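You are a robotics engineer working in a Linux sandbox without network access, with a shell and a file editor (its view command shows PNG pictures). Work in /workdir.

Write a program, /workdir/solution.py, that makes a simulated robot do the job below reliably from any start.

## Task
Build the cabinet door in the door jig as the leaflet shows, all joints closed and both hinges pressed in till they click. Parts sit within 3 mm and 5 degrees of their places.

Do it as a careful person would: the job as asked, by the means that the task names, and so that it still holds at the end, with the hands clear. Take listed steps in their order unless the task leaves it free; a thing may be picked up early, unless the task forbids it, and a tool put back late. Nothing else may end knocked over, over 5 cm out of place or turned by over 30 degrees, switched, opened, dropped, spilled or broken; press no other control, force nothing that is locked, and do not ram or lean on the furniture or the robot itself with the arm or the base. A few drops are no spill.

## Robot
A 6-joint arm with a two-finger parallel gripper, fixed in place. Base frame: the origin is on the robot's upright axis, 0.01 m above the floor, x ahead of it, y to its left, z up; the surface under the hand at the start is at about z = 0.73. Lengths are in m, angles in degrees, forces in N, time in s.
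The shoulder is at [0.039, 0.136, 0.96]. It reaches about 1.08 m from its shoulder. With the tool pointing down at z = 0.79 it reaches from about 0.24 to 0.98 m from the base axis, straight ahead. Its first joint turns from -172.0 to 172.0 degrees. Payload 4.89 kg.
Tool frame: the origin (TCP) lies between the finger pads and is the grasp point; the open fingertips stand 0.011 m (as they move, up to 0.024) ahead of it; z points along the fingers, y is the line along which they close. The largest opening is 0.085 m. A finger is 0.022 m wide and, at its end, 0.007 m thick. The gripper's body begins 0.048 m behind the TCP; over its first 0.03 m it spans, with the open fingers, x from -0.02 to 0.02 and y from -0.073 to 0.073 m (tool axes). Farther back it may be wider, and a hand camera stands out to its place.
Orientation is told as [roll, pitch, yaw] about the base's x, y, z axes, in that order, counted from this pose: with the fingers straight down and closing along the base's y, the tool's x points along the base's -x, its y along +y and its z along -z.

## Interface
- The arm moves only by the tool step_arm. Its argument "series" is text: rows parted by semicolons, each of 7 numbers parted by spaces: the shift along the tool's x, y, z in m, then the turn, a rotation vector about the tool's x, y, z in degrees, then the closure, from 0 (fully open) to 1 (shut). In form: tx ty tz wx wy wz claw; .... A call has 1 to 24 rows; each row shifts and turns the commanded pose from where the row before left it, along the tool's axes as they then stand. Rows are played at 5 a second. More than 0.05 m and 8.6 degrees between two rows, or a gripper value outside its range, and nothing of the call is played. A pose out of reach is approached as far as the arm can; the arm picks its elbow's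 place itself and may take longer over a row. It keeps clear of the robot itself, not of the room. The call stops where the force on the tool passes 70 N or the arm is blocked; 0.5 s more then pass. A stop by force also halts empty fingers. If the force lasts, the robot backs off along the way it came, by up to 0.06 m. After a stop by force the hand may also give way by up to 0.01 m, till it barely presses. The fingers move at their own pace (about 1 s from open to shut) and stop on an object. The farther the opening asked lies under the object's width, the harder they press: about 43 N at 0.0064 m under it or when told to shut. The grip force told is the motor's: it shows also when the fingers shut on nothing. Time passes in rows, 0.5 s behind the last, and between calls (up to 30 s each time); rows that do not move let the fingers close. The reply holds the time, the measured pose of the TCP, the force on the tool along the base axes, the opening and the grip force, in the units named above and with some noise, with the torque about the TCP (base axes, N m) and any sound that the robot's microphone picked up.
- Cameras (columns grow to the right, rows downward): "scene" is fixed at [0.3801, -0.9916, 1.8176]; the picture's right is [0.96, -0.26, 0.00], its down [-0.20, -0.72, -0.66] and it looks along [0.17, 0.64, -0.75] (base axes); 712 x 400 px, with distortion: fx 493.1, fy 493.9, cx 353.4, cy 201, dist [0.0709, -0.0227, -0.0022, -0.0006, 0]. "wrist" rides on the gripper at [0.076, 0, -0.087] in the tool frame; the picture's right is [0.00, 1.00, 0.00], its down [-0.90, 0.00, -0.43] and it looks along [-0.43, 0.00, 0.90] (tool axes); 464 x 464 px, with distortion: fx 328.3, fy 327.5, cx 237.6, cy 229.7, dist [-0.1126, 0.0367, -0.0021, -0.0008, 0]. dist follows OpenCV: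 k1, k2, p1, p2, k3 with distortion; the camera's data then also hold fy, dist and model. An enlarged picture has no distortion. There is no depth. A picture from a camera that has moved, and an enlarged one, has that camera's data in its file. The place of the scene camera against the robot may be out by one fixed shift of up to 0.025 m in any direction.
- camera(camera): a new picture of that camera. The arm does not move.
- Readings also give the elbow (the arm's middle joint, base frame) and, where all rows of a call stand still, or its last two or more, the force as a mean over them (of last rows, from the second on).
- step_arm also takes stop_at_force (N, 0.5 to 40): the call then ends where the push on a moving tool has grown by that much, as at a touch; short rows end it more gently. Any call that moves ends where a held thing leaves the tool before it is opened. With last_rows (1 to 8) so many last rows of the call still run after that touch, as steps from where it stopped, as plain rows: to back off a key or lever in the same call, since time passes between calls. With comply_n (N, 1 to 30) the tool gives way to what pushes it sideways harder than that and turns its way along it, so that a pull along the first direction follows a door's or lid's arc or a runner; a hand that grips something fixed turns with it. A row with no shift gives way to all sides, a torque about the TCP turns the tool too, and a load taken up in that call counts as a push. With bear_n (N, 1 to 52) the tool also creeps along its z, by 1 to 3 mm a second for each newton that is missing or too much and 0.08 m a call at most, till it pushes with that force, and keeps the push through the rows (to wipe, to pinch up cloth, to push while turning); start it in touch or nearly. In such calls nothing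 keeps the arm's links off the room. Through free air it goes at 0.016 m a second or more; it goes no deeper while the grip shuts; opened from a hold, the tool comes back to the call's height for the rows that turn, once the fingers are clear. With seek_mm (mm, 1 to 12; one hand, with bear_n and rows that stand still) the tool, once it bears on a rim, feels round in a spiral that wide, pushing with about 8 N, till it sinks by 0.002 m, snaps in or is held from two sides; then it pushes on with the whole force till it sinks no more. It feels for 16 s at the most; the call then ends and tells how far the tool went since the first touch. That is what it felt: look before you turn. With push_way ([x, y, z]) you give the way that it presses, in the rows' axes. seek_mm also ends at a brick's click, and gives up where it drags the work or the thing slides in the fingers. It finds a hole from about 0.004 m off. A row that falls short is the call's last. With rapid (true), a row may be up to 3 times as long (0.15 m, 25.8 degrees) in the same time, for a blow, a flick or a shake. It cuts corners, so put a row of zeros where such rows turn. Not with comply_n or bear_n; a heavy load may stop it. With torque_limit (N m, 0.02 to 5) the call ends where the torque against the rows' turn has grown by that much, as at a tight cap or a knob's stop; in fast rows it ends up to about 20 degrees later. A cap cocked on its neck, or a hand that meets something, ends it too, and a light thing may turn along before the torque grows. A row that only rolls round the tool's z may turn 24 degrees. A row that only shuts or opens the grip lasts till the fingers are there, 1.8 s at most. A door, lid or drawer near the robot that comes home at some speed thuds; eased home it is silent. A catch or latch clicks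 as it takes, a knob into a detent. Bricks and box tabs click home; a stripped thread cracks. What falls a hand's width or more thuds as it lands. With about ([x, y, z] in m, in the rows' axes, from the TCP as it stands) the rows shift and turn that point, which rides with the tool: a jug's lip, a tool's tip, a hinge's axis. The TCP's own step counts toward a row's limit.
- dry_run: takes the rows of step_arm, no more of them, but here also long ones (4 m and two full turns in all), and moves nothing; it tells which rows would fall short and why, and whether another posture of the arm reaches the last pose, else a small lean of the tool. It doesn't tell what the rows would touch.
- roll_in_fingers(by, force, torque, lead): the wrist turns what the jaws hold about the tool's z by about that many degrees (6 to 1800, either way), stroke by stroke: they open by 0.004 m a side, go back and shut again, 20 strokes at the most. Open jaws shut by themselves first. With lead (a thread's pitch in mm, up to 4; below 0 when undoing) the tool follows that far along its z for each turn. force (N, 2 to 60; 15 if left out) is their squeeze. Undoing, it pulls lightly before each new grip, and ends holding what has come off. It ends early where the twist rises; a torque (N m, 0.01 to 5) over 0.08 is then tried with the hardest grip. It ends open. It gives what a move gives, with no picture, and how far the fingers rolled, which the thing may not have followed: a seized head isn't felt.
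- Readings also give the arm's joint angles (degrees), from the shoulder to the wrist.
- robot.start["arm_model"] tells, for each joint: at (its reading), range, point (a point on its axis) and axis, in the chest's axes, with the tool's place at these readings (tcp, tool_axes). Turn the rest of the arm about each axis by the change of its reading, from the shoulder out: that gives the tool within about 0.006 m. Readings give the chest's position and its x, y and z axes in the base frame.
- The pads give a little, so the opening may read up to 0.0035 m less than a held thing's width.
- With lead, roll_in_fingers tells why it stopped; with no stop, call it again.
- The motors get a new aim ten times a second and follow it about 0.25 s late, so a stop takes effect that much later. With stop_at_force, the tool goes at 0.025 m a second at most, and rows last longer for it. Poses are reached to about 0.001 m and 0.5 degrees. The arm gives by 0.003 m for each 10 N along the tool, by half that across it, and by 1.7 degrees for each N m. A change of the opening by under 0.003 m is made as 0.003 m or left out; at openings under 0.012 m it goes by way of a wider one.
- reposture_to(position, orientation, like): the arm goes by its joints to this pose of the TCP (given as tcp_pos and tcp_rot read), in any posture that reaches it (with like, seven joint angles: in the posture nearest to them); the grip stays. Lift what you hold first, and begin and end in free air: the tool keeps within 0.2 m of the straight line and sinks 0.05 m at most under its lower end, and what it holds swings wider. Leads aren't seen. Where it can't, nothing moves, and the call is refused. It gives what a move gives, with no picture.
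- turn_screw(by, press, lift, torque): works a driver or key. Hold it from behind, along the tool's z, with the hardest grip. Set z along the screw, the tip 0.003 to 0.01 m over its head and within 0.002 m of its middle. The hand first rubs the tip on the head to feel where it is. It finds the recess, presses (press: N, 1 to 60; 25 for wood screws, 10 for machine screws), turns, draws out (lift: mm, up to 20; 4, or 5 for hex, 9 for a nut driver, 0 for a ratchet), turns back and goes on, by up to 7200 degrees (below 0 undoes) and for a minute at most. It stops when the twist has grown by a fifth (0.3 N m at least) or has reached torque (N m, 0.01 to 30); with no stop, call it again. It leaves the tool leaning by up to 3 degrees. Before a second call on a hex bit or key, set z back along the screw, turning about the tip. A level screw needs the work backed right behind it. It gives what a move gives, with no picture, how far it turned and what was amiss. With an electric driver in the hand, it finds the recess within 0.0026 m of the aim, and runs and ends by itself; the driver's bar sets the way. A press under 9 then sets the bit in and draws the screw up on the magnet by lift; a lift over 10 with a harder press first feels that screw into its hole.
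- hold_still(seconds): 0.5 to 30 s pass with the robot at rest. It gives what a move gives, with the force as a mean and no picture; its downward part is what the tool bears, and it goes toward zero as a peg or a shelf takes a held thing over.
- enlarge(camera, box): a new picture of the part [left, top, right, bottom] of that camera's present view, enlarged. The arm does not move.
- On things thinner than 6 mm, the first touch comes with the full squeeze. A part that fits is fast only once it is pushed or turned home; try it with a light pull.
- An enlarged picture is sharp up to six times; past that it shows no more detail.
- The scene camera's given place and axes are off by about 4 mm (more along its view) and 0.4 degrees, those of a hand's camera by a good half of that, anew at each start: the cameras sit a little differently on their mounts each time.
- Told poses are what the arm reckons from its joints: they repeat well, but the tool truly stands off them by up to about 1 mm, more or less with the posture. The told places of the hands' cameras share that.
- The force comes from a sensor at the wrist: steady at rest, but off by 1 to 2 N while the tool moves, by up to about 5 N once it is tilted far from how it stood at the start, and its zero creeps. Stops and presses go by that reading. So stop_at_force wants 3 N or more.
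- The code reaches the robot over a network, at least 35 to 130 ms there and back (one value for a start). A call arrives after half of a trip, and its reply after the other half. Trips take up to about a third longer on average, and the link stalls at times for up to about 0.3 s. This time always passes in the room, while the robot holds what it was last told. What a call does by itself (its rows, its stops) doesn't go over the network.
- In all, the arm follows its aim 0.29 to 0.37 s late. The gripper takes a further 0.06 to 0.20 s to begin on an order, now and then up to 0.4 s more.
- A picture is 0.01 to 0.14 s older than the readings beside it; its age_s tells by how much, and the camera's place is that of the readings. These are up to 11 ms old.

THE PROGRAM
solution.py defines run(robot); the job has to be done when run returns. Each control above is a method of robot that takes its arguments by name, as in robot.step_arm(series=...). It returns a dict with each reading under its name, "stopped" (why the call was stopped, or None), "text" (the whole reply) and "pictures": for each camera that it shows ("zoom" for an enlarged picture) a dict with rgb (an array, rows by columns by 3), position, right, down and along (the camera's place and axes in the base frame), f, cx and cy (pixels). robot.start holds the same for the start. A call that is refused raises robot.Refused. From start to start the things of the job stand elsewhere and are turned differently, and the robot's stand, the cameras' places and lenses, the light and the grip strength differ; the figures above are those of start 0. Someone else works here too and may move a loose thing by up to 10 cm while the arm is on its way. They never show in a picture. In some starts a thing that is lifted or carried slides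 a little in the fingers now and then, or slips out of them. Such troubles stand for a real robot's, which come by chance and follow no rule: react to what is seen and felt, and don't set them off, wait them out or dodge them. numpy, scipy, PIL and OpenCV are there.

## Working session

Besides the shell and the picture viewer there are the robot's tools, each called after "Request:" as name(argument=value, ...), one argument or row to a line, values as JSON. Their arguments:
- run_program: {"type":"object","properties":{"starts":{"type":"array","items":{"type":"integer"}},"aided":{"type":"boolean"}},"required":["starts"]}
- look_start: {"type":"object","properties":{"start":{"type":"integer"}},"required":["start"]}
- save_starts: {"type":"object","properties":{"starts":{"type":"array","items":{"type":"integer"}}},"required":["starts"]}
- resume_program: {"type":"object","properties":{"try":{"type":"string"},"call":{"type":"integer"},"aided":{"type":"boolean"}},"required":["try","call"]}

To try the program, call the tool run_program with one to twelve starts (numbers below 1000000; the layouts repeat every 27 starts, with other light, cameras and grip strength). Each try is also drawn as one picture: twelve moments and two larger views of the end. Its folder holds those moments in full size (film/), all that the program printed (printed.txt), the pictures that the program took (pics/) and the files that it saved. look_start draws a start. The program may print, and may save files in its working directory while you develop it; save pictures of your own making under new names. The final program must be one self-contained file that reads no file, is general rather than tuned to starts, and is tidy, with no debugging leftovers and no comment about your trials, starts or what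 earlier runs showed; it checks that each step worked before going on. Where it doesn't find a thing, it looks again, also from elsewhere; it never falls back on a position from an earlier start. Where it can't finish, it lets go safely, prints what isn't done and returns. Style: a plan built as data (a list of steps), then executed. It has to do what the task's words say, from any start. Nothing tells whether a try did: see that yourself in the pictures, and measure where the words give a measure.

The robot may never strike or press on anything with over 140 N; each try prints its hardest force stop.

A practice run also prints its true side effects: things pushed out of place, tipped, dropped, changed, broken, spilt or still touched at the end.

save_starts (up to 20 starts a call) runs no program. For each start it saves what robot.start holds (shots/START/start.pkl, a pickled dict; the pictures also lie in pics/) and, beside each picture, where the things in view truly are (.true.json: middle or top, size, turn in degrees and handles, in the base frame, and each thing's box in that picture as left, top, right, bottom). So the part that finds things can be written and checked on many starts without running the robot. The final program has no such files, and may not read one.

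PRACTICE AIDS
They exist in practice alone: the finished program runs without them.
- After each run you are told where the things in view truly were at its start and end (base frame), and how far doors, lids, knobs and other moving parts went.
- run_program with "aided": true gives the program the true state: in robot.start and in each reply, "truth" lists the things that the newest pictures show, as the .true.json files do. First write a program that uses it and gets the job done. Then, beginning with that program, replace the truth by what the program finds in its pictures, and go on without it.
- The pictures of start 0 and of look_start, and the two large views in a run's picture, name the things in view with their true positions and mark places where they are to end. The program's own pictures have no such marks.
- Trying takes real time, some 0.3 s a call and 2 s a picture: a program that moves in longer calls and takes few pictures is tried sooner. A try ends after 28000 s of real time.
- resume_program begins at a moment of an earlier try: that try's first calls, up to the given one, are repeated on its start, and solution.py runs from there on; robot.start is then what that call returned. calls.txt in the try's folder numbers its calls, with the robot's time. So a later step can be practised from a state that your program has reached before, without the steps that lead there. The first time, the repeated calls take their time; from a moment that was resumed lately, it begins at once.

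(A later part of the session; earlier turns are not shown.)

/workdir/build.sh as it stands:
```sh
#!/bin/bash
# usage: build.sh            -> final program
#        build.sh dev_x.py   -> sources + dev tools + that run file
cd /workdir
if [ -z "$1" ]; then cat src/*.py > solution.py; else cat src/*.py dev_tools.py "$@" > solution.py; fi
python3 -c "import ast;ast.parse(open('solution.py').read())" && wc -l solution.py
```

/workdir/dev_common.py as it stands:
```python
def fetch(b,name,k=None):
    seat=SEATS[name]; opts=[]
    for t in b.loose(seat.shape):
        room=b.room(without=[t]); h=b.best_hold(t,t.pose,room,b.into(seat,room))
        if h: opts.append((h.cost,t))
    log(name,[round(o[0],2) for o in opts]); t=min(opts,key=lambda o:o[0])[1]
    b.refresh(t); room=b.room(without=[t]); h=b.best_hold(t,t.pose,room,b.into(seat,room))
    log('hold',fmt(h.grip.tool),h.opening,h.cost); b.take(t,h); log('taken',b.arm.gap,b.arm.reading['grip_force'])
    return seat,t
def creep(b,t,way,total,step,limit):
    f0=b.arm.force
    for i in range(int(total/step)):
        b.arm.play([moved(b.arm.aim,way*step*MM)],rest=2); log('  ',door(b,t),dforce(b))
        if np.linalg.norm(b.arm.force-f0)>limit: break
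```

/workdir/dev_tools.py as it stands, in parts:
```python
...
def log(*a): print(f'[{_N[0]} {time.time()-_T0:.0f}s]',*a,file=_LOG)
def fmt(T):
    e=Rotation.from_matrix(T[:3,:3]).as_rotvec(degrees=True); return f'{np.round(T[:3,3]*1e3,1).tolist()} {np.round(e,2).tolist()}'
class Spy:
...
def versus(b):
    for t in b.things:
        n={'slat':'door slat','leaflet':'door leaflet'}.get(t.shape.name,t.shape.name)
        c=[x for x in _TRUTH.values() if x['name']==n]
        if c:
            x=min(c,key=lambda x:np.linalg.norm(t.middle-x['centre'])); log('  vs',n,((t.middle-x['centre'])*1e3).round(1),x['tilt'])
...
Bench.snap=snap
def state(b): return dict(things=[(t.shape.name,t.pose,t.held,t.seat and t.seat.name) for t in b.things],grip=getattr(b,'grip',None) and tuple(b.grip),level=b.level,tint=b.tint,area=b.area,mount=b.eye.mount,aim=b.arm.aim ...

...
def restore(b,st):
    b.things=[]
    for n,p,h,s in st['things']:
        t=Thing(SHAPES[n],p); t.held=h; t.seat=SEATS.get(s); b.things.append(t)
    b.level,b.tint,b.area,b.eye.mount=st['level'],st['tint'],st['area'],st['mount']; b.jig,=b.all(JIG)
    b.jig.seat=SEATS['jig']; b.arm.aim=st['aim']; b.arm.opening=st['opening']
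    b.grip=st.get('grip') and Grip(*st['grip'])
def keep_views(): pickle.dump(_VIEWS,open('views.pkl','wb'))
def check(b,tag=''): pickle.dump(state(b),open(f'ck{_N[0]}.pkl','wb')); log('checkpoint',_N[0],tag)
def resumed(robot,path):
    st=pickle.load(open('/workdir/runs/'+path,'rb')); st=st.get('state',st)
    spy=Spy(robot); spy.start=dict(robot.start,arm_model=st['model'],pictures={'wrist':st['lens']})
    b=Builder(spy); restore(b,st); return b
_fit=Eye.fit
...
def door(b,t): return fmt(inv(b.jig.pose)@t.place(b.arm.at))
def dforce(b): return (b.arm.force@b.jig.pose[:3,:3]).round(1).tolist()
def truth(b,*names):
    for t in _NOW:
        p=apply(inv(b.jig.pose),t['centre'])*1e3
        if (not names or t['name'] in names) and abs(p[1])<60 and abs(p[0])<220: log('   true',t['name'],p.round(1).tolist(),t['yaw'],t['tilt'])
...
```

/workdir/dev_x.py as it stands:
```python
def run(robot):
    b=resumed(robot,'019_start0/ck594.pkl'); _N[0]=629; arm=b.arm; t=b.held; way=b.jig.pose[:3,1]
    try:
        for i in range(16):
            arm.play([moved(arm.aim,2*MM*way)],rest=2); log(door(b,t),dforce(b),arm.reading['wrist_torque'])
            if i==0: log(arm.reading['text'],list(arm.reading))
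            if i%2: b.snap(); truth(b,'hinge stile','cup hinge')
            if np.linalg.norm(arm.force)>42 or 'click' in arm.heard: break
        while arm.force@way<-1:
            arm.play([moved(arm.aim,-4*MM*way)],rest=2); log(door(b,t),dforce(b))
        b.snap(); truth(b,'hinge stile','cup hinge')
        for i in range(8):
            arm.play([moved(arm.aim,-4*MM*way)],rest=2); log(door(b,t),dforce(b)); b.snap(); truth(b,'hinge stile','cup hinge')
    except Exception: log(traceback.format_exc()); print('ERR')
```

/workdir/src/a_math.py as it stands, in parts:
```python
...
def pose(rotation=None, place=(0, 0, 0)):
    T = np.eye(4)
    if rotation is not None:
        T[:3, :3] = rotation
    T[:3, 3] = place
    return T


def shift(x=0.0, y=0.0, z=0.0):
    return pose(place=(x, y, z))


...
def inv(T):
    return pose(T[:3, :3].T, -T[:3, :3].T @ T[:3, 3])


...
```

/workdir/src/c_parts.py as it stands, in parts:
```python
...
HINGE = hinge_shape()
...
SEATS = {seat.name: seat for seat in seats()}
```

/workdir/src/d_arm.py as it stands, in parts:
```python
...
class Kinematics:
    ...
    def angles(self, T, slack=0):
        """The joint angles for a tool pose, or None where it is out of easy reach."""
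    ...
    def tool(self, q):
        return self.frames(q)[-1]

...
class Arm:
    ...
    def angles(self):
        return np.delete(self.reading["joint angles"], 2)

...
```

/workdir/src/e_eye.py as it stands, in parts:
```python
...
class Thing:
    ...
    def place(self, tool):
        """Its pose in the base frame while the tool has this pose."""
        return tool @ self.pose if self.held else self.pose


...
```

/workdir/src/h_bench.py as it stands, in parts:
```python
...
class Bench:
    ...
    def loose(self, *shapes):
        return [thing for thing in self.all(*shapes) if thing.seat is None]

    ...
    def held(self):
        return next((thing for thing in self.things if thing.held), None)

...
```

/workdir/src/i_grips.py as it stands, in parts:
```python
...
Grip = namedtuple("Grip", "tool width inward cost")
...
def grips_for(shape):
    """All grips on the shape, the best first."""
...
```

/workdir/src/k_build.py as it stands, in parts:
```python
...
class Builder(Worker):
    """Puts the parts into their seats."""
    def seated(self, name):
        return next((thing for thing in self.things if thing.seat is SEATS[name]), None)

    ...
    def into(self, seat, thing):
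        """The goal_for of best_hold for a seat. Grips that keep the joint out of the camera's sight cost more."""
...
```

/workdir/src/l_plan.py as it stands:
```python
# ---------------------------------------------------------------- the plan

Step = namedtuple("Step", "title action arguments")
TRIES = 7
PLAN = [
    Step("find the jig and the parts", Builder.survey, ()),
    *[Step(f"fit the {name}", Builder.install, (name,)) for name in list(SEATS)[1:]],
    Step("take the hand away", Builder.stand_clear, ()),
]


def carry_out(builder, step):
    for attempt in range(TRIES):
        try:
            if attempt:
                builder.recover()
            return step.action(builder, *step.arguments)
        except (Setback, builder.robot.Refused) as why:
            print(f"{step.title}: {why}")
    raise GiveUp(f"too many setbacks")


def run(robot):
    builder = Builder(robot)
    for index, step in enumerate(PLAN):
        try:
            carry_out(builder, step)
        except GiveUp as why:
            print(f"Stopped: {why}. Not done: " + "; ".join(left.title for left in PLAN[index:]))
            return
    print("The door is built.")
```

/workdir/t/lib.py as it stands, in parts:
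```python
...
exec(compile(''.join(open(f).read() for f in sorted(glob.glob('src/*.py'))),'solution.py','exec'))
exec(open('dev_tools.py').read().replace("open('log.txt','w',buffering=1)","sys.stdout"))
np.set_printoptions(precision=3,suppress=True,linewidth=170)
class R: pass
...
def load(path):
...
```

View /workdir/t/a.png

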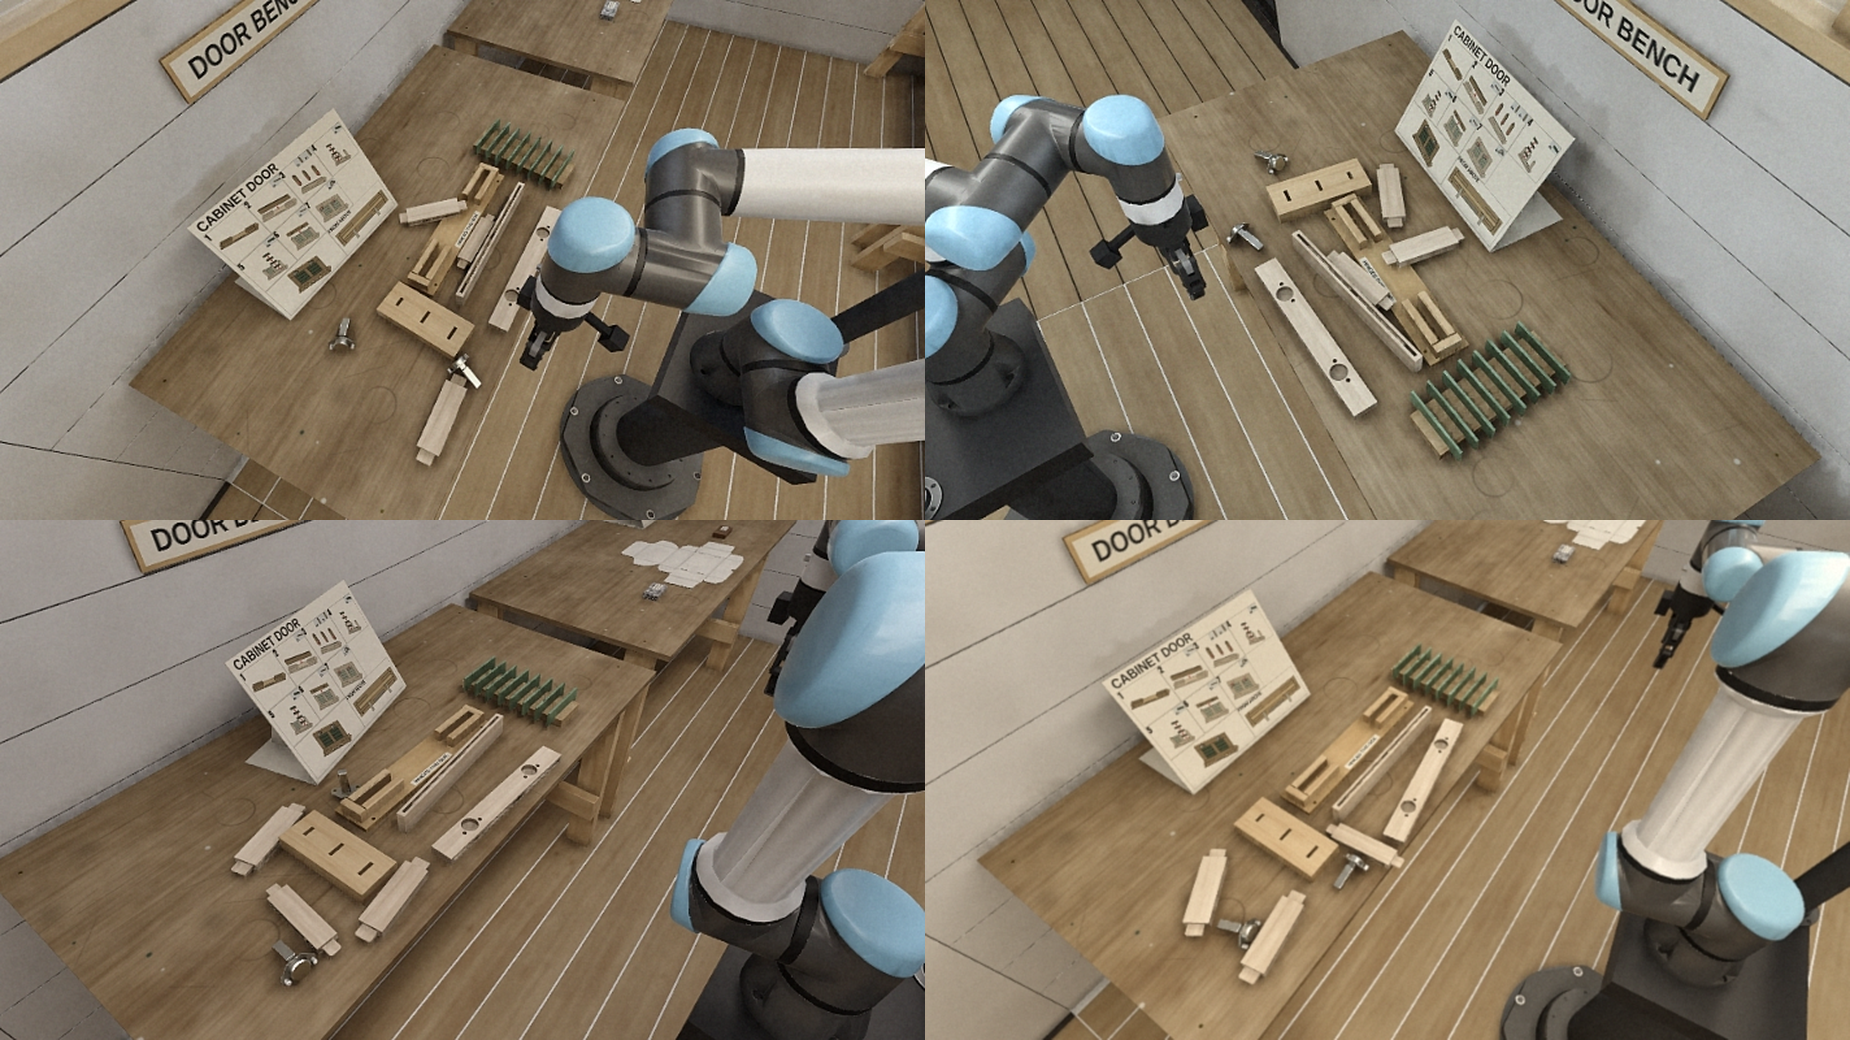

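```bash
cd /workdir && rm -f dev_common.py dev_x.py && python3 - <<'E'
s=open('dev_tools.py').read()
s=s.replace("def state(b): return dict(","def state(b): return dict(extra={k:getattr(b,k,None) for k in ('rack_drawn','taken_from','last_seen')},n=_N[0],")
s=s.replace("    b.grip=st.get('grip') and Grip(*st['grip'])","    b.grip=st.get('grip') and Grip(*st['grip']); b.__dict__.update({k:v for k,v in st.get('extra',{}).items() if v is not None})")
s=s.replace("    b=Builder(spy); restore(b,st); return b","    b=Builder(spy); restore(b,st); _N[0]=st.get('n',0); return b")
open('dev_tools.py','w').write(s)
s=open('src/l_plan.py').read()
s=s.replace('f"too many setbacks"','"too many setbacks"')
open('src/l_plan.py','w').write(s)
E
cat > dev_run.py <<'E'
import os
def _wrap(cls,name,show):
    f=getattr(cls,name)
    def g(s,*a,**k):
        t0=time.process_time(); r=f(s,*a,**k); log(' ',name,show(s,r,*a),'cpu %.0f'%(time.process_time()-t0)); return r
    setattr(cls,name,g)
_wrap(Builder,'next_move',lambda s,r,seat:f'{r[0].shape.name} seat={r[2]} cost {r[1].cost:.1f} grip {fmt(r[1].grip.tool)} open {r[1].opening*1e3:.0f}')
_wrap(Builder,'refresh',lambda s,r,t:f'{t.shape.name} {fmt(t.pose)} {verr(t)}')
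_wrap(Builder,'take',lambda s,r,t,h:f'gap {s.arm.gap*1e3:.1f}/{h.grip.width*1e3:.1f}')
_wrap(Builder,'line_up',lambda s,r,seat,n:f'goal {fmt(inv(s.jig.pose@seat.pose)@r)} at {fmt(inv(s.jig.pose@seat.pose)@s.held.place(s.arm.at))}')
_wrap(Builder,'lower',lambda s,r,seat,n:f'{r} {door(s,s.held)} {dforce(s)}')
_wrap(Builder,'press',lambda s,r,seat,n:f'{r} {door(s,s.held)} {dforce(s)}')
_wrap(Builder,'inspect',lambda s,r,t:f'{t.seat and t.seat.name} {r} {truth(s,{"slat":"door slat"}.get(t.shape.name,t.shape.name))}')
_wrap(Builder,'put_down',lambda s,r,p:fmt(p))
_wrap(Builder,'survey',lambda s,r:f'{versus(s)} {fmt(s.eye.mount)} {s.level:.4f} {fmt(s.jig.pose)}')
_wrap(Arm,'feed',lambda s,r,*a:f'{r} {fmt(s.at)} F {s.force} T {s.torque}')
def verr(t):
    n={'slat':'door slat'}.get(t.shape.name,t.shape.name); c=[x for x in _NOW if x['name']==n]
    return c and ((t.middle-min(c,key=lambda x:np.linalg.norm(t.middle-x['centre']))['centre'])*1e3).round(1).tolist()
_print=print
def print(*a,**k):
    if not k: log('PRINT',*a); a=(f'[{_N[0]}]',)+a
    _print(*a,**k)
_carry=carry_out
def carry_out(b,step):
    if step.action is Builder.__mro__[2].survey or step.title.startswith('find'):
        if b.things: return
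        step=step._replace(action=Builder.survey)
    elif step.arguments and b.seated(step.arguments[0]) and _RES: return
    else: check(b,step.title)
    log('STEP',step.title,'t=%.0f'%b.arm.reading['time'])
    try: return _carry(b,step)
    finally:
        if step.title.startswith('find'): pickle.dump(dict(views=_VIEWS,start=b.robot.start,truth=_TRUTH,state=state(b)),open('survey.pkl','wb'))
        _VIEWS.clear()
_run=run; _RES=[]
def run(robot):
    global Builder
    if 'arm_model' in robot.start and robot.start['time']<0.01: b=Builder(Spy(robot))
    else: b=resumed(robot,open('/workdir/resume.txt').read().strip()); _RES.append(1)
    B=Builder; init=B.__init__
    B.__init__=lambda s,r:setattr(s,'__dict__',b.__dict__)
    try: _run(robot)
    except Exception: log(traceback.format_exc()); print('ERR',traceback.format_exc()[-300:])
    if b.jig: check(b,'end')
E
cat > t/x.py <<'E'
exec(open('/workdir/t/lib.py').read())
def mk(a):
    st=pickle.load(open(f't/state{a}.pkl','rb')); r=R(); r.start=dict(pickle.load(open('shots/0/start.pkl','rb')),arm_model=st['model']); b=Builder(r); restore(b,st); return b
for a in (0,8,10,11):
    b=mk(a)
    for name,seat in list(SEATS.items())[1:-2]:
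        t=b.loose(seat.shape)[0]; t.seat=seat; t.pose=b.jig.pose@seat.pose
    print(a,fmt(b.jig.pose),b.arm.kinematics.low,b.arm.kinematics.high)
    for name in ('left hinge','right hinge'):
      seat=SEATS[name]; g=b.into(seat,b.loose(HINGE)[0]); seen=set()
      for grip in grips_for(HINGE):
        key=tuple(grip.tool[:3,:3].round(2).ravel())
        if key in seen or grip.tool[:3, 0] @ grip.tool[:3, 3] > 0.01 or grip.tool[2,2]>0: continue
        seen.add(key)
        r=g(grip); print('  ',name,grip.tool[:3,2].round(2),grip.tool[:3,0].round(2),grip.cost,r and round(r[0],1),b.arm.kinematics.angles(b.jig.pose@seat.pose@shift(y=-.02)@grip.tool,30))
E
python3 t/x.py; ./build.sh dev_run.py
```

```text
0 [758.2, -105.7, 742.9] [-0.0, 0.0, -87.28] [-166.  -91.   14.   15.   22. -171.] [166. 108. 150. 269. 158. 171.]
   left hinge [ 0.    0.71 -0.71] [-0.    0.71  0.71] 0 0.7 [-18.95   11.6   124.905 179.405  74.864 164.307]
   left hinge [ 0.    0.77 -0.64] [-0.    0.64  0.77] 0 0.8 [-20.331  11.95  129.252 188.839  72.546 164.703]
   left hinge [ 0.    0.5  -0.87] [-0.    0.87  0.5 ] 0.5 0.5 [-16.533  10.512 114.635 153.738  80.51  163.171]
   left hinge [ 0.    0.87 -0.5 ] [-0.    0.5   0.87] 0.5 1.3 [-21.266  18.712 131.572 207.993  69.387 167.458]
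   left hinge [ 0.    0.87 -0.5 ] [ 0.   -0.5  -0.87] 0.5 0.0 [-21.266  18.712 131.572 207.993  69.387 -12.542]
   left hinge [ 0.    0.94 -0.34] [-0.    0.34  0.94] 0.5 None [-23.017  26.26  134.359 228.616  65.917 170.638]
   left hinge [ 0.    0.94 -0.34] [ 0.   -0.34 -0.94] 0.5 0.0 [-23.017  26.26  134.359 228.616  65.917  -9.362]
   left hinge [ 0.    0.26 -0.97] [-0.    0.97  0.26] 1 0.5 [-14.324  14.091 102.101 130.559  85.649 163.505]
   left hinge [0. 1. 0.] [0. 0. 1.] 1 None [ -23.908   44.62   128.946  263.564   63.372 -180.   ]
   left hinge [0. 1. 0.] [ 0.  0. -1.] 1 0.8 [-23.908  44.62  128.946 263.564  63.372   0.   ]
   left hinge [ 0.  0. -1.] [-0.  1.  0.] 1.5 0.8 [-12.458  20.92   87.946 108.865  89.999 164.822]
   left hinge [-0.   -0.26 -0.97] [ 0.    0.97 -0.26] 2 1.2 [-10.962  29.958  71.673  87.037  93.509 166.768]
   left hinge [-0.   -0.5  -0.87] [ 0.    0.87 -0.5 ] 2.5 1.6 [ -9.811  41.258  53.185  65.037  96.227 169.104]
   left hinge [-0.   -0.71 -0.71] [ 0.    0.71 -0.71] 3 None [ -8.968  55.904  29.461  40.964  98.235 171.677]
   right hinge [ 0.    0.71 -0.71] [-0.    0.71  0.71] 0 0.0 [-41.082  16.735 115.899 168.451  60.697 145.857]
   right hinge [ 0.    0.77 -0.64] [-0.    0.64  0.77] 0 0.0 [-43.296  16.864 120.057 176.531  56.551 146.336]
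   right hinge [ 0.    0.5  -0.87] [-0.    0.87  0.5 ] 0.5 0.0 [-37.01   16.286 105.842 146.068  71.362 144.255]
   right hinge [ 0.    0.87 -0.5 ] [-0.    0.5   0.87] 0.5 0.0 [-44.75   22.74  122.333 194.57   50.343 151.406]
   right hinge [ 0.    0.87 -0.5 ] [ 0.   -0.5  -0.87] 0.5 0.0 [-44.75   22.74  122.333 194.57   50.343 -28.594]
   right hinge [ 0.    0.94 -0.34] [-0.    0.34  0.94] 0.5 0.0 [-47.373  29.524 124.609 214.563  43.877 157.757]
   right hinge [ 0.    0.94 -0.34] [ 0.   -0.34 -0.94] 0.5 0.0 [-47.373  29.524 124.609 214.563  43.877 -22.243]
   right hinge [ 0.    0.26 -0.97] [-0.    0.97  0.26] 1 0.0 [-33.073  20.017  93.523 125.8    81.293 145.144]
   right hinge [0. 1. 0.] [0. 0. 1.] 1 None [-48.659  47.014 116.98  253.991  38.621 179.999]
   right hinge [0. 1. 0.] [ 0.  0. -1.] 1 0.0 [-48.659  47.014 116.98  253.991  38.621  -0.001]
   right hinge [ 0.  0. -1.] [-0.  1.  0.] 1.5 0.0 [-29.591  26.765  79.417 106.18   90.    147.689]
   right hinge [-0.   -0.26 -0.97] [ 0.    0.97 -0.26] 2 0.0 [-26.699  35.82   62.675  85.355  97.303 151.423]
   right hinge [-0.   -0.5  -0.87] [ 0.    0.87 -0.5 ] 2.5 None [-24.419  47.786  42.191  62.782 103.183 156.063]
   right hinge [-0.   -0.71 -0.71] [ 0.    0.71 -0.71] 3 None None
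8 [855.2, -159.1, 746.8] [-0.0, -0.0, -96.35] [-166.  -91.   14.   15.   22. -171.] [166. 108. 150. 269. 158. 171.]
   left hinge [ 0.    0.71 -0.71] [-0.    0.71  0.71] 0 None [-16.558  24.62  105.5   174.661  82.805 172.742]
   left hinge [ 0.    0.77 -0.64] [-0.    0.64  0.77] 0 None [-17.07   24.526 109.951 183.978  81.812 173.061]
   left hinge [ 0.    0.5  -0.87] [-0.    0.87  0.5 ] 0.5 None [-15.63   24.489  94.894 149.055  85.379 171.946]
   left hinge [ 0.    0.87 -0.5 ] [-0.    0.5   0.87] 0.5 None [-17.409  29.409 111.889 200.829  80.442 174.417]
   left hinge [ 0.    0.87 -0.5 ] [ 0.   -0.5  -0.87] 0.5 0.0 [-17.409  29.409 111.889 200.829  80.442  -5.583]
   left hinge [ 0.    0.94 -0.34] [-0.    0.34  0.94] 0.5 None [-18.028  34.445 114.627 218.681  79.039 175.954]
   left hinge [ 0.    0.94 -0.34] [ 0.   -0.34 -0.94] 0.5 0.0 [-18.028  34.445 114.627 218.681  79.039  -4.046]
   left hinge [ 0.    0.26 -0.97] [-0.    0.97  0.26] 1 None [-14.743  28.673  80.792 124.309  87.839 171.89 ]
   left hinge [0. 1. 0.] [0. 0. 1.] 1 None [-18.336  48.606 109.668 248.271  78.017 179.996]
   left hinge [0. 1. 0.] [ 0.  0. -1.] 1 0.0 [-18.336  48.606 109.668 248.271  78.017  -0.004]
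   left hinge [ 0.  0. -1.] [-0.  1.  0.] 1.5 None [-13.964  36.697  63.096  99.791  90.003 172.388]
   left hinge [-0.   -0.26 -0.97] [ 0.    0.97 -0.26] 2 None [-13.318  49.223  38.441  72.768  91.802 173.271]
   left hinge [-0.   -0.5  -0.87] [ 0.    0.87 -0.5 ] 2.5 None None
   left hinge [-0.   -0.71 -0.71] [ 0.    0.71 -0.71] 3 None None
   right hinge [ 0.    0.71 -0.71] [-0.    0.71  0.71] 0 0.0 [-36.767  26.546 101.5   168.818  69.027 157.453]
   right hinge [ 0.    0.77 -0.64] [-0.    0.64  0.77] 0 0.0 [-38.152  26.342 105.987 177.693  66.195 158.267]
   right hinge [ 0.    0.5  -0.87] [-0.    0.87  0.5 ] 0.5 0.0 [-34.209  26.809  90.662 144.512  76.493 155.405]
   right hinge [ 0.    0.87 -0.5 ] [-0.    0.5   0.87] 0.5 0.3 [-39.061  31.069 107.959 194.57   62.1   162.195]
   right hinge [ 0.    0.87 -0.5 ] [ 0.   -0.5  -0.87] 0.5 0.0 [-39.061  31.069 107.959 194.57   62.1   -17.805]
   right hinge [ 0.    0.94 -0.34] [-0.    0.34  0.94] 0.5 1.2 [-40.697  36.073 110.47  212.751  57.986 166.841]
   right hinge [ 0.    0.94 -0.34] [ 0.   -0.34 -0.94] 0.5 0.0 [-40.697  36.073 110.47  212.751  57.986 -13.159]
   right hinge [ 0.    0.26 -0.97] [-0.    0.97  0.26] 1 0.0 [-31.712  31.337  76.281 121.228  83.64  155.4  ]
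   right hinge [0. 1. 0.] [0. 0. 1.] 1 None [-41.5    50.336 104.361 244.693  54.852 179.995]
   right hinge [0. 1. 0.] [ 0.  0. -1.] 1 0.0 [-41.5    50.336 104.361 244.693  54.852  -0.005]
   right hinge [ 0.  0. -1.] [-0.  1.  0.] 1.5 0.0 [-29.477  39.706  58.045  97.75   90.004 156.875]
   right hinge [-0.   -0.26 -0.97] [ 0.    0.97 -0.26] 2 None [-27.599  53.362  31.008  70.346  95.386 159.416]
   right hinge [-0.   -0.5  -0.87] [ 0.    0.87 -0.5 ] 2.5 None None
   right hinge [-0.   -0.71 -0.71] [ 0.    0.71 -0.71] 3 None None
10 [794.3, -117.7, 756.6] [0.0, 0.0, -93.75] [-166.  -91.   14.   15.   22. -171.] [166. 108. 150. 269. 158. 171.]
   left hinge [ 0.    0.71 -0.71] [-0.    0.71  0.71] 0 None [-15.301  16.095 116.346 176.854  81.859 171.779]
   left hinge [ 0.    0.77 -0.64] [-0.    0.64  0.77] 0 None [-15.968  16.152 120.737 186.239  80.67  172.078]
   left hinge [ 0.    0.5  -0.87] [-0.    0.87  0.5 ] 0.5 None [-14.116  15.606 105.906 151.103  84.837 171.   ]
   left hinge [ 0.    0.87 -0.5 ] [-0.    0.5   0.87] 0.5 None [-16.415  21.779 123.029 204.191  79.054 173.591]
   left hinge [ 0.    0.87 -0.5 ] [ 0.   -0.5  -0.87] 0.5 0.0 [-16.415  21.779 123.029 204.191  79.054  -6.409]
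   left hinge [ 0.    0.94 -0.34] [-0.    0.34  0.94] 0.5 None [-17.244  27.813 125.991 223.282  77.334 175.31 ]
   left hinge [ 0.    0.94 -0.34] [ 0.   -0.34 -0.94] 0.5 0.0 [-17.244  27.813 125.991 223.282  77.334  -4.69 ]
   left hinge [ 0.    0.26 -0.97] [-0.    0.97  0.26] 1 None [-13.012  19.501  92.745 127.057  87.611 171.049]
   left hinge [0. 1. 0.] [0. 0. 1.] 1 None [ -17.661   43.927  121.501  255.426   76.09  -179.998]
   left hinge [0. 1. 0.] [ 0.  0. -1.] 1 0.0 [-17.661  43.927 121.501 255.426  76.09    0.002]
   left hinge [ 0.  0. -1.] [-0.  1.  0.] 1.5 None [-12.064  26.785  77.301 104.083  89.998 171.687]
   left hinge [-0.   -0.26 -0.97] [ 0.    0.97 -0.26] 2 None [-11.294  36.853  58.512  80.486  91.945 172.711]
   left hinge [-0.   -0.5  -0.87] [ 0.    0.87 -0.5 ] 2.5 None [-10.694  50.898  33.912  54.99   93.463 173.979]
   left hinge [-0.   -0.71 -0.71] [ 0.    0.71 -0.71] 3 None None
   right hinge [ 0.    0.71 -0.71] [-0.    0.71  0.71] 0 0.0 [-37.923  18.144 112.212 169.957  66.598 154.358]
   right hinge [ 0.    0.77 -0.64] [-0.    0.64  0.77] 0 0.0 [-39.668  18.064 116.605 178.651  63.296 155.035]
   right hinge [ 0.    0.5  -0.87] [-0.    0.87  0.5 ] 0.5 0.0 [-34.741  18.108 101.637 146.075  75.081 152.519]
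   right hinge [ 0.    0.87 -0.5 ] [-0.    0.5   0.87] 0.5 0.0 [-40.821  23.445 118.953 196.506  58.531 159.308]
   right hinge [ 0.    0.87 -0.5 ] [ 0.   -0.5  -0.87] 0.5 0.0 [-40.821  23.445 118.953 196.506  58.531 -20.692]
   right hinge [ 0.    0.94 -0.34] [-0.    0.34  0.94] 0.5 0.7 [-42.916  29.392 121.655 215.898  53.596 164.433]
   right hinge [ 0.    0.94 -0.34] [ 0.   -0.34 -0.94] 0.5 0.0 [-42.916  29.392 121.655 215.898  53.596 -15.567]
   right hinge [ 0.    0.26 -0.97] [-0.    0.97  0.26] 1 0.0 [-31.691  22.283  88.412 124.009  83.034 152.875]
   right hinge [0. 1. 0.] [0. 0. 1.] 1 None [ -43.951   45.489  115.782  251.269   49.8   -179.999]
   right hinge [0. 1. 0.] [ 0.  0. -1.] 1 0.0 [-43.951  45.489 115.782 251.269  49.8     0.001]
   right hinge [ 0.  0. -1.] [-0.  1.  0.] 1.5 0.0 [-29.007  29.688  72.868 102.554  89.999 154.744]
   right hinge [-0.   -0.26 -0.97] [ 0.    0.97 -0.26] 2 0.0 [-26.785  39.949  53.579  79.673  95.811 157.673]
   right hinge [-0.   -0.5  -0.87] [ 0.    0.87 -0.5 ] 2.5 None [-25.034  55.261  26.088  53.067 100.455 161.357]
   right hinge [-0.   -0.71 -0.71] [ 0.    0.71 -0.71] 3 None None
11 [730.1, -38.2, 755.5] [0.0, 0.0, -92.52] [-166.  -91.   14.   15.   22. -171.] [166. 108. 150. 269. 158. 171.]
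   left hinge [ 0.    0.71 -0.71] [-0.    0.71  0.71] 0 None [ -7.652   9.245 125.8   179.93   86.369 176.367]
   left hinge [ 0.    0.77 -0.64] [-0.    0.64  0.77] 0 None [ -7.998   9.597 130.048 189.516  85.802 176.473]
   left hinge [ 0.    0.5  -0.87] [-0.    0.87  0.5 ] 0.5 None [ -7.053   8.113 115.667 153.702  87.731 176.072]
   left hinge [ 0.    0.87 -0.5 ] [-0.    0.5   0.87] 0.5 None [ -8.233  16.285 132.486 208.647  85.05  177.138]
   left hinge [ 0.    0.87 -0.5 ] [ 0.   -0.5  -0.87] 0.5 0.0 [ -8.233  16.285 132.486 208.647  85.05   -2.862]
   left hinge [ 0.    0.94 -0.34] [-0.    0.34  0.94] 0.5 None [ -8.677  23.712 135.437 229.042  84.212 177.889]
   left hinge [ 0.    0.94 -0.34] [ 0.   -0.34 -0.94] 0.5 0.0 [ -8.677  23.712 135.437 229.042  84.212  -2.111]
   left hinge [ 0.    0.26 -0.97] [-0.    0.97  0.26] 1 None [ -6.511  11.65  103.317 129.932  88.963 176.142]
   left hinge [0. 1. 0.] [0. 0. 1.] 1 None [  -8.904   42.2    130.978  263.179   83.613 -179.996]
   left hinge [0. 1. 0.] [ 0.  0. -1.] 1 0.7 [ -8.904  42.2   130.978 263.179  83.613   0.004]
   left hinge [ 0.  0. -1.] [-0.  1.  0.] 1.5 None [ -6.058  18.458  89.416 107.874  89.996 176.459]
   left hinge [-0.   -0.26 -0.97] [ 0.    0.97 -0.26] 2 None [ -5.698  27.445  73.548  86.015  90.819 176.927]
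   left hinge [-0.   -0.5  -0.87] [ 0.    0.87 -0.5 ] 2.5 None [ -5.422  38.504  55.89   64.426  91.449 177.482]
   left hinge [-0.   -0.71 -0.71] [ 0.    0.71 -0.71] 3 None [ -5.221  52.132  34.601  41.766  91.909 178.085]
   right hinge [ 0.    0.71 -0.71] [-0.    0.71  0.71] 0 0.0 [-35.131   8.395 125.592 174.095  67.595 155.658]
   right hinge [ 0.    0.77 -0.64] [-0.    0.64  0.77] 0 0.0 [-37.178   8.489 130.008 182.924  64.17  156.04 ]
   right hinge [ 0.    0.5  -0.87] [-0.    0.87  0.5 ] 0.5 0.0 [-31.521   7.888 115.094 149.772  75.967 154.355]
   right hinge [ 0.    0.87 -0.5 ] [-0.    0.5   0.87] 0.5 0.0 [-38.558  15.208 132.747 202.427  59.366 160.011]
   right hinge [ 0.    0.87 -0.5 ] [ 0.   -0.5  -0.87] 0.5 0.0 [-38.558  15.208 132.747 202.427  59.366 -19.989]
   right hinge [ 0.    0.94 -0.34] [-0.    0.34  0.94] 0.5 0.8 [-41.124  22.959 135.772 223.756  54.101 164.729]
   right hinge [ 0.    0.94 -0.34] [ 0.   -0.34 -0.94] 0.5 0.0 [-41.124  22.959 135.772 223.756  54.101 -15.271]
   right hinge [ 0.    0.26 -0.97] [-0.    0.97  0.26] 1 0.0 [-28.198  11.875 102.661 128.11   83.557 155.087]
   right hinge [0. 1. 0.] [0. 0. 1.] 1 None [ -42.42    42.326  130.133  262.459   50.097 -179.996]
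   right hinge [0. 1. 0.] [ 0.  0. -1.] 1 0.6 [-42.42   42.326 130.133 262.459  50.097   0.004]
   right hinge [ 0.  0. -1.] [-0.  1.  0.] 1.5 0.0 [-25.379  18.853  88.879 107.731  89.997 157.138]
   right hinge [-0.   -0.26 -0.97] [ 0.    0.97 -0.26] 2 0.0 [-23.114  27.812  73.219  86.95   95.22  160.048]
   right hinge [-0.   -0.5  -0.87] [ 0.    0.87 -0.5 ] 2.5 0.5 [-21.37   38.756  55.763  65.867  99.295 163.525]
   right hinge [-0.   -0.71 -0.71] [ 0.    0.71 -0.71] 3 None [-20.09   52.279  34.575  43.222 102.324 167.375]
1944 solution.py
```

Request:
run_program(
  starts=[9],
  aided=true,
)

```text
start 9: the program ran to its end; ended at 1480 s after 1317 calls; force stops 0; side effects: none; picture: runs/021_start9/film.png
truly, at the start (base frame, m): plain stile middle [0.601, -0.089, 0.756], turned -90.0 degrees; end rail middle [0.511, 0.282, 0.756], turned 18.0 degrees; end rail middle [0.865, 0.132, 0.74], turned 21.0 degrees; center rail middle [0.575, 0.437, 0.74], turned -67.0 degrees; door slat middle [0.503, -0.507, 0.76], turned -90.0 degrees; door slat middle [0.539, -0.508, 0.76], turned -90.0 degrees; door slat middle [0.575, -0.51, 0.76], turned -90.0 degrees; door slat middle [0.611, -0.508, 0.76], turned -90.0 degrees; door slat middle [0.647, -0.511, 0.76], turned -90.0 degrees; door slat middle [0.683, -0.507, 0.76], turned -90.0 degrees; door slat middle [0.719, -0.511, 0.76], turned -90.0 degrees; door slat middle [0.755, -0.513, 0.76], turned -90.0 degrees; hinge stile middle [0.5, -0.078, 0.74], turned -91.0 degrees; cup hinge middle [0.809, 0.049, 0.741], turned 55.0 degrees; cup hinge middle [0.654, 0.373, 0.741], turned -81.0 degrees; slat block middle [0.629, -0.509, 0.742], turned -90.0 degrees
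truly, at the end (base frame, m): plain stile middle [0.71, -0.131, 0.768], turned -91.0 degrees; end rail middle [0.708, -0.301, 0.865], turned 90.0 degrees; end rail middle [0.712, 0.04, 0.865], turned -91.0 degrees; center rail middle [0.71, -0.131, 0.865], turned 90.0 degrees; door slat middle [0.711, -0.048, 0.923], turned 89.0 degrees; door slat middle [0.591, -0.393, 0.734], turned -94.0 degrees; door slat middle [0.711, -0.048, 0.883], turned -91.0 degrees; door slat middle [0.655, -0.528, 0.772], turned -91.0 degrees; door slat middle [0.71, -0.049, 0.844], turned 89.0 degrees; door slat middle [0.711, -0.049, 0.804], turned 89.0 degrees; door slat middle [0.887, -0.234, 0.746], turned 86.0 degrees; hinge stile middle [0.5, -0.078, 0.74], turned -91.0 degrees; cup hinge middle [0.809, 0.049, 0.741], turned 55.0 degrees; cup hinge middle [0.654, 0.373, 0.741], turned -81.0 degrees; door leaflet middle [0.997, -0.101, 0.863], turned -94.0 degrees; rail block middle [0.663, 0.169, 0.747], turned -90.0 degrees
[483] fit the left slat 1: there is no free way for the arm
[558] fit the left slat 1: the slat slipped out of the fingers
[954] fit the left slat 3: the left slat 3 would not go in
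[962] fit the left slat 3: the slat is not where it was
[1021] fit the left slat 4: the arm was stopped on its way (stopped in row 12: the held thing left the tool; the commanded pose is now the measured one)
[1022] fit the left slat 4: the slat slipped out of the fingers
[1131] fit the right slat 1: the fingers missed the slat
[1146] fit the right slat 1: the fingers missed the slat
[1154] fit the right slat 1: the slat is not where it was
[1178] fit the right slat 1: the fingers missed the slat
[1199] fit the right slat 1: the fingers missed the slat
[1207] fit the right slat 1: the slat is not where it was
[1317] fit the right slat 1: the slat slipped out of the fingers
[1317] Stopped: too many setbacks. Not done: fit the right slat 1; fit the right slat 2; fit the right slat 3; fit the right slat 4; fit the hinge stile; fit the left hinge; fit the right hinge; take the hand away
```

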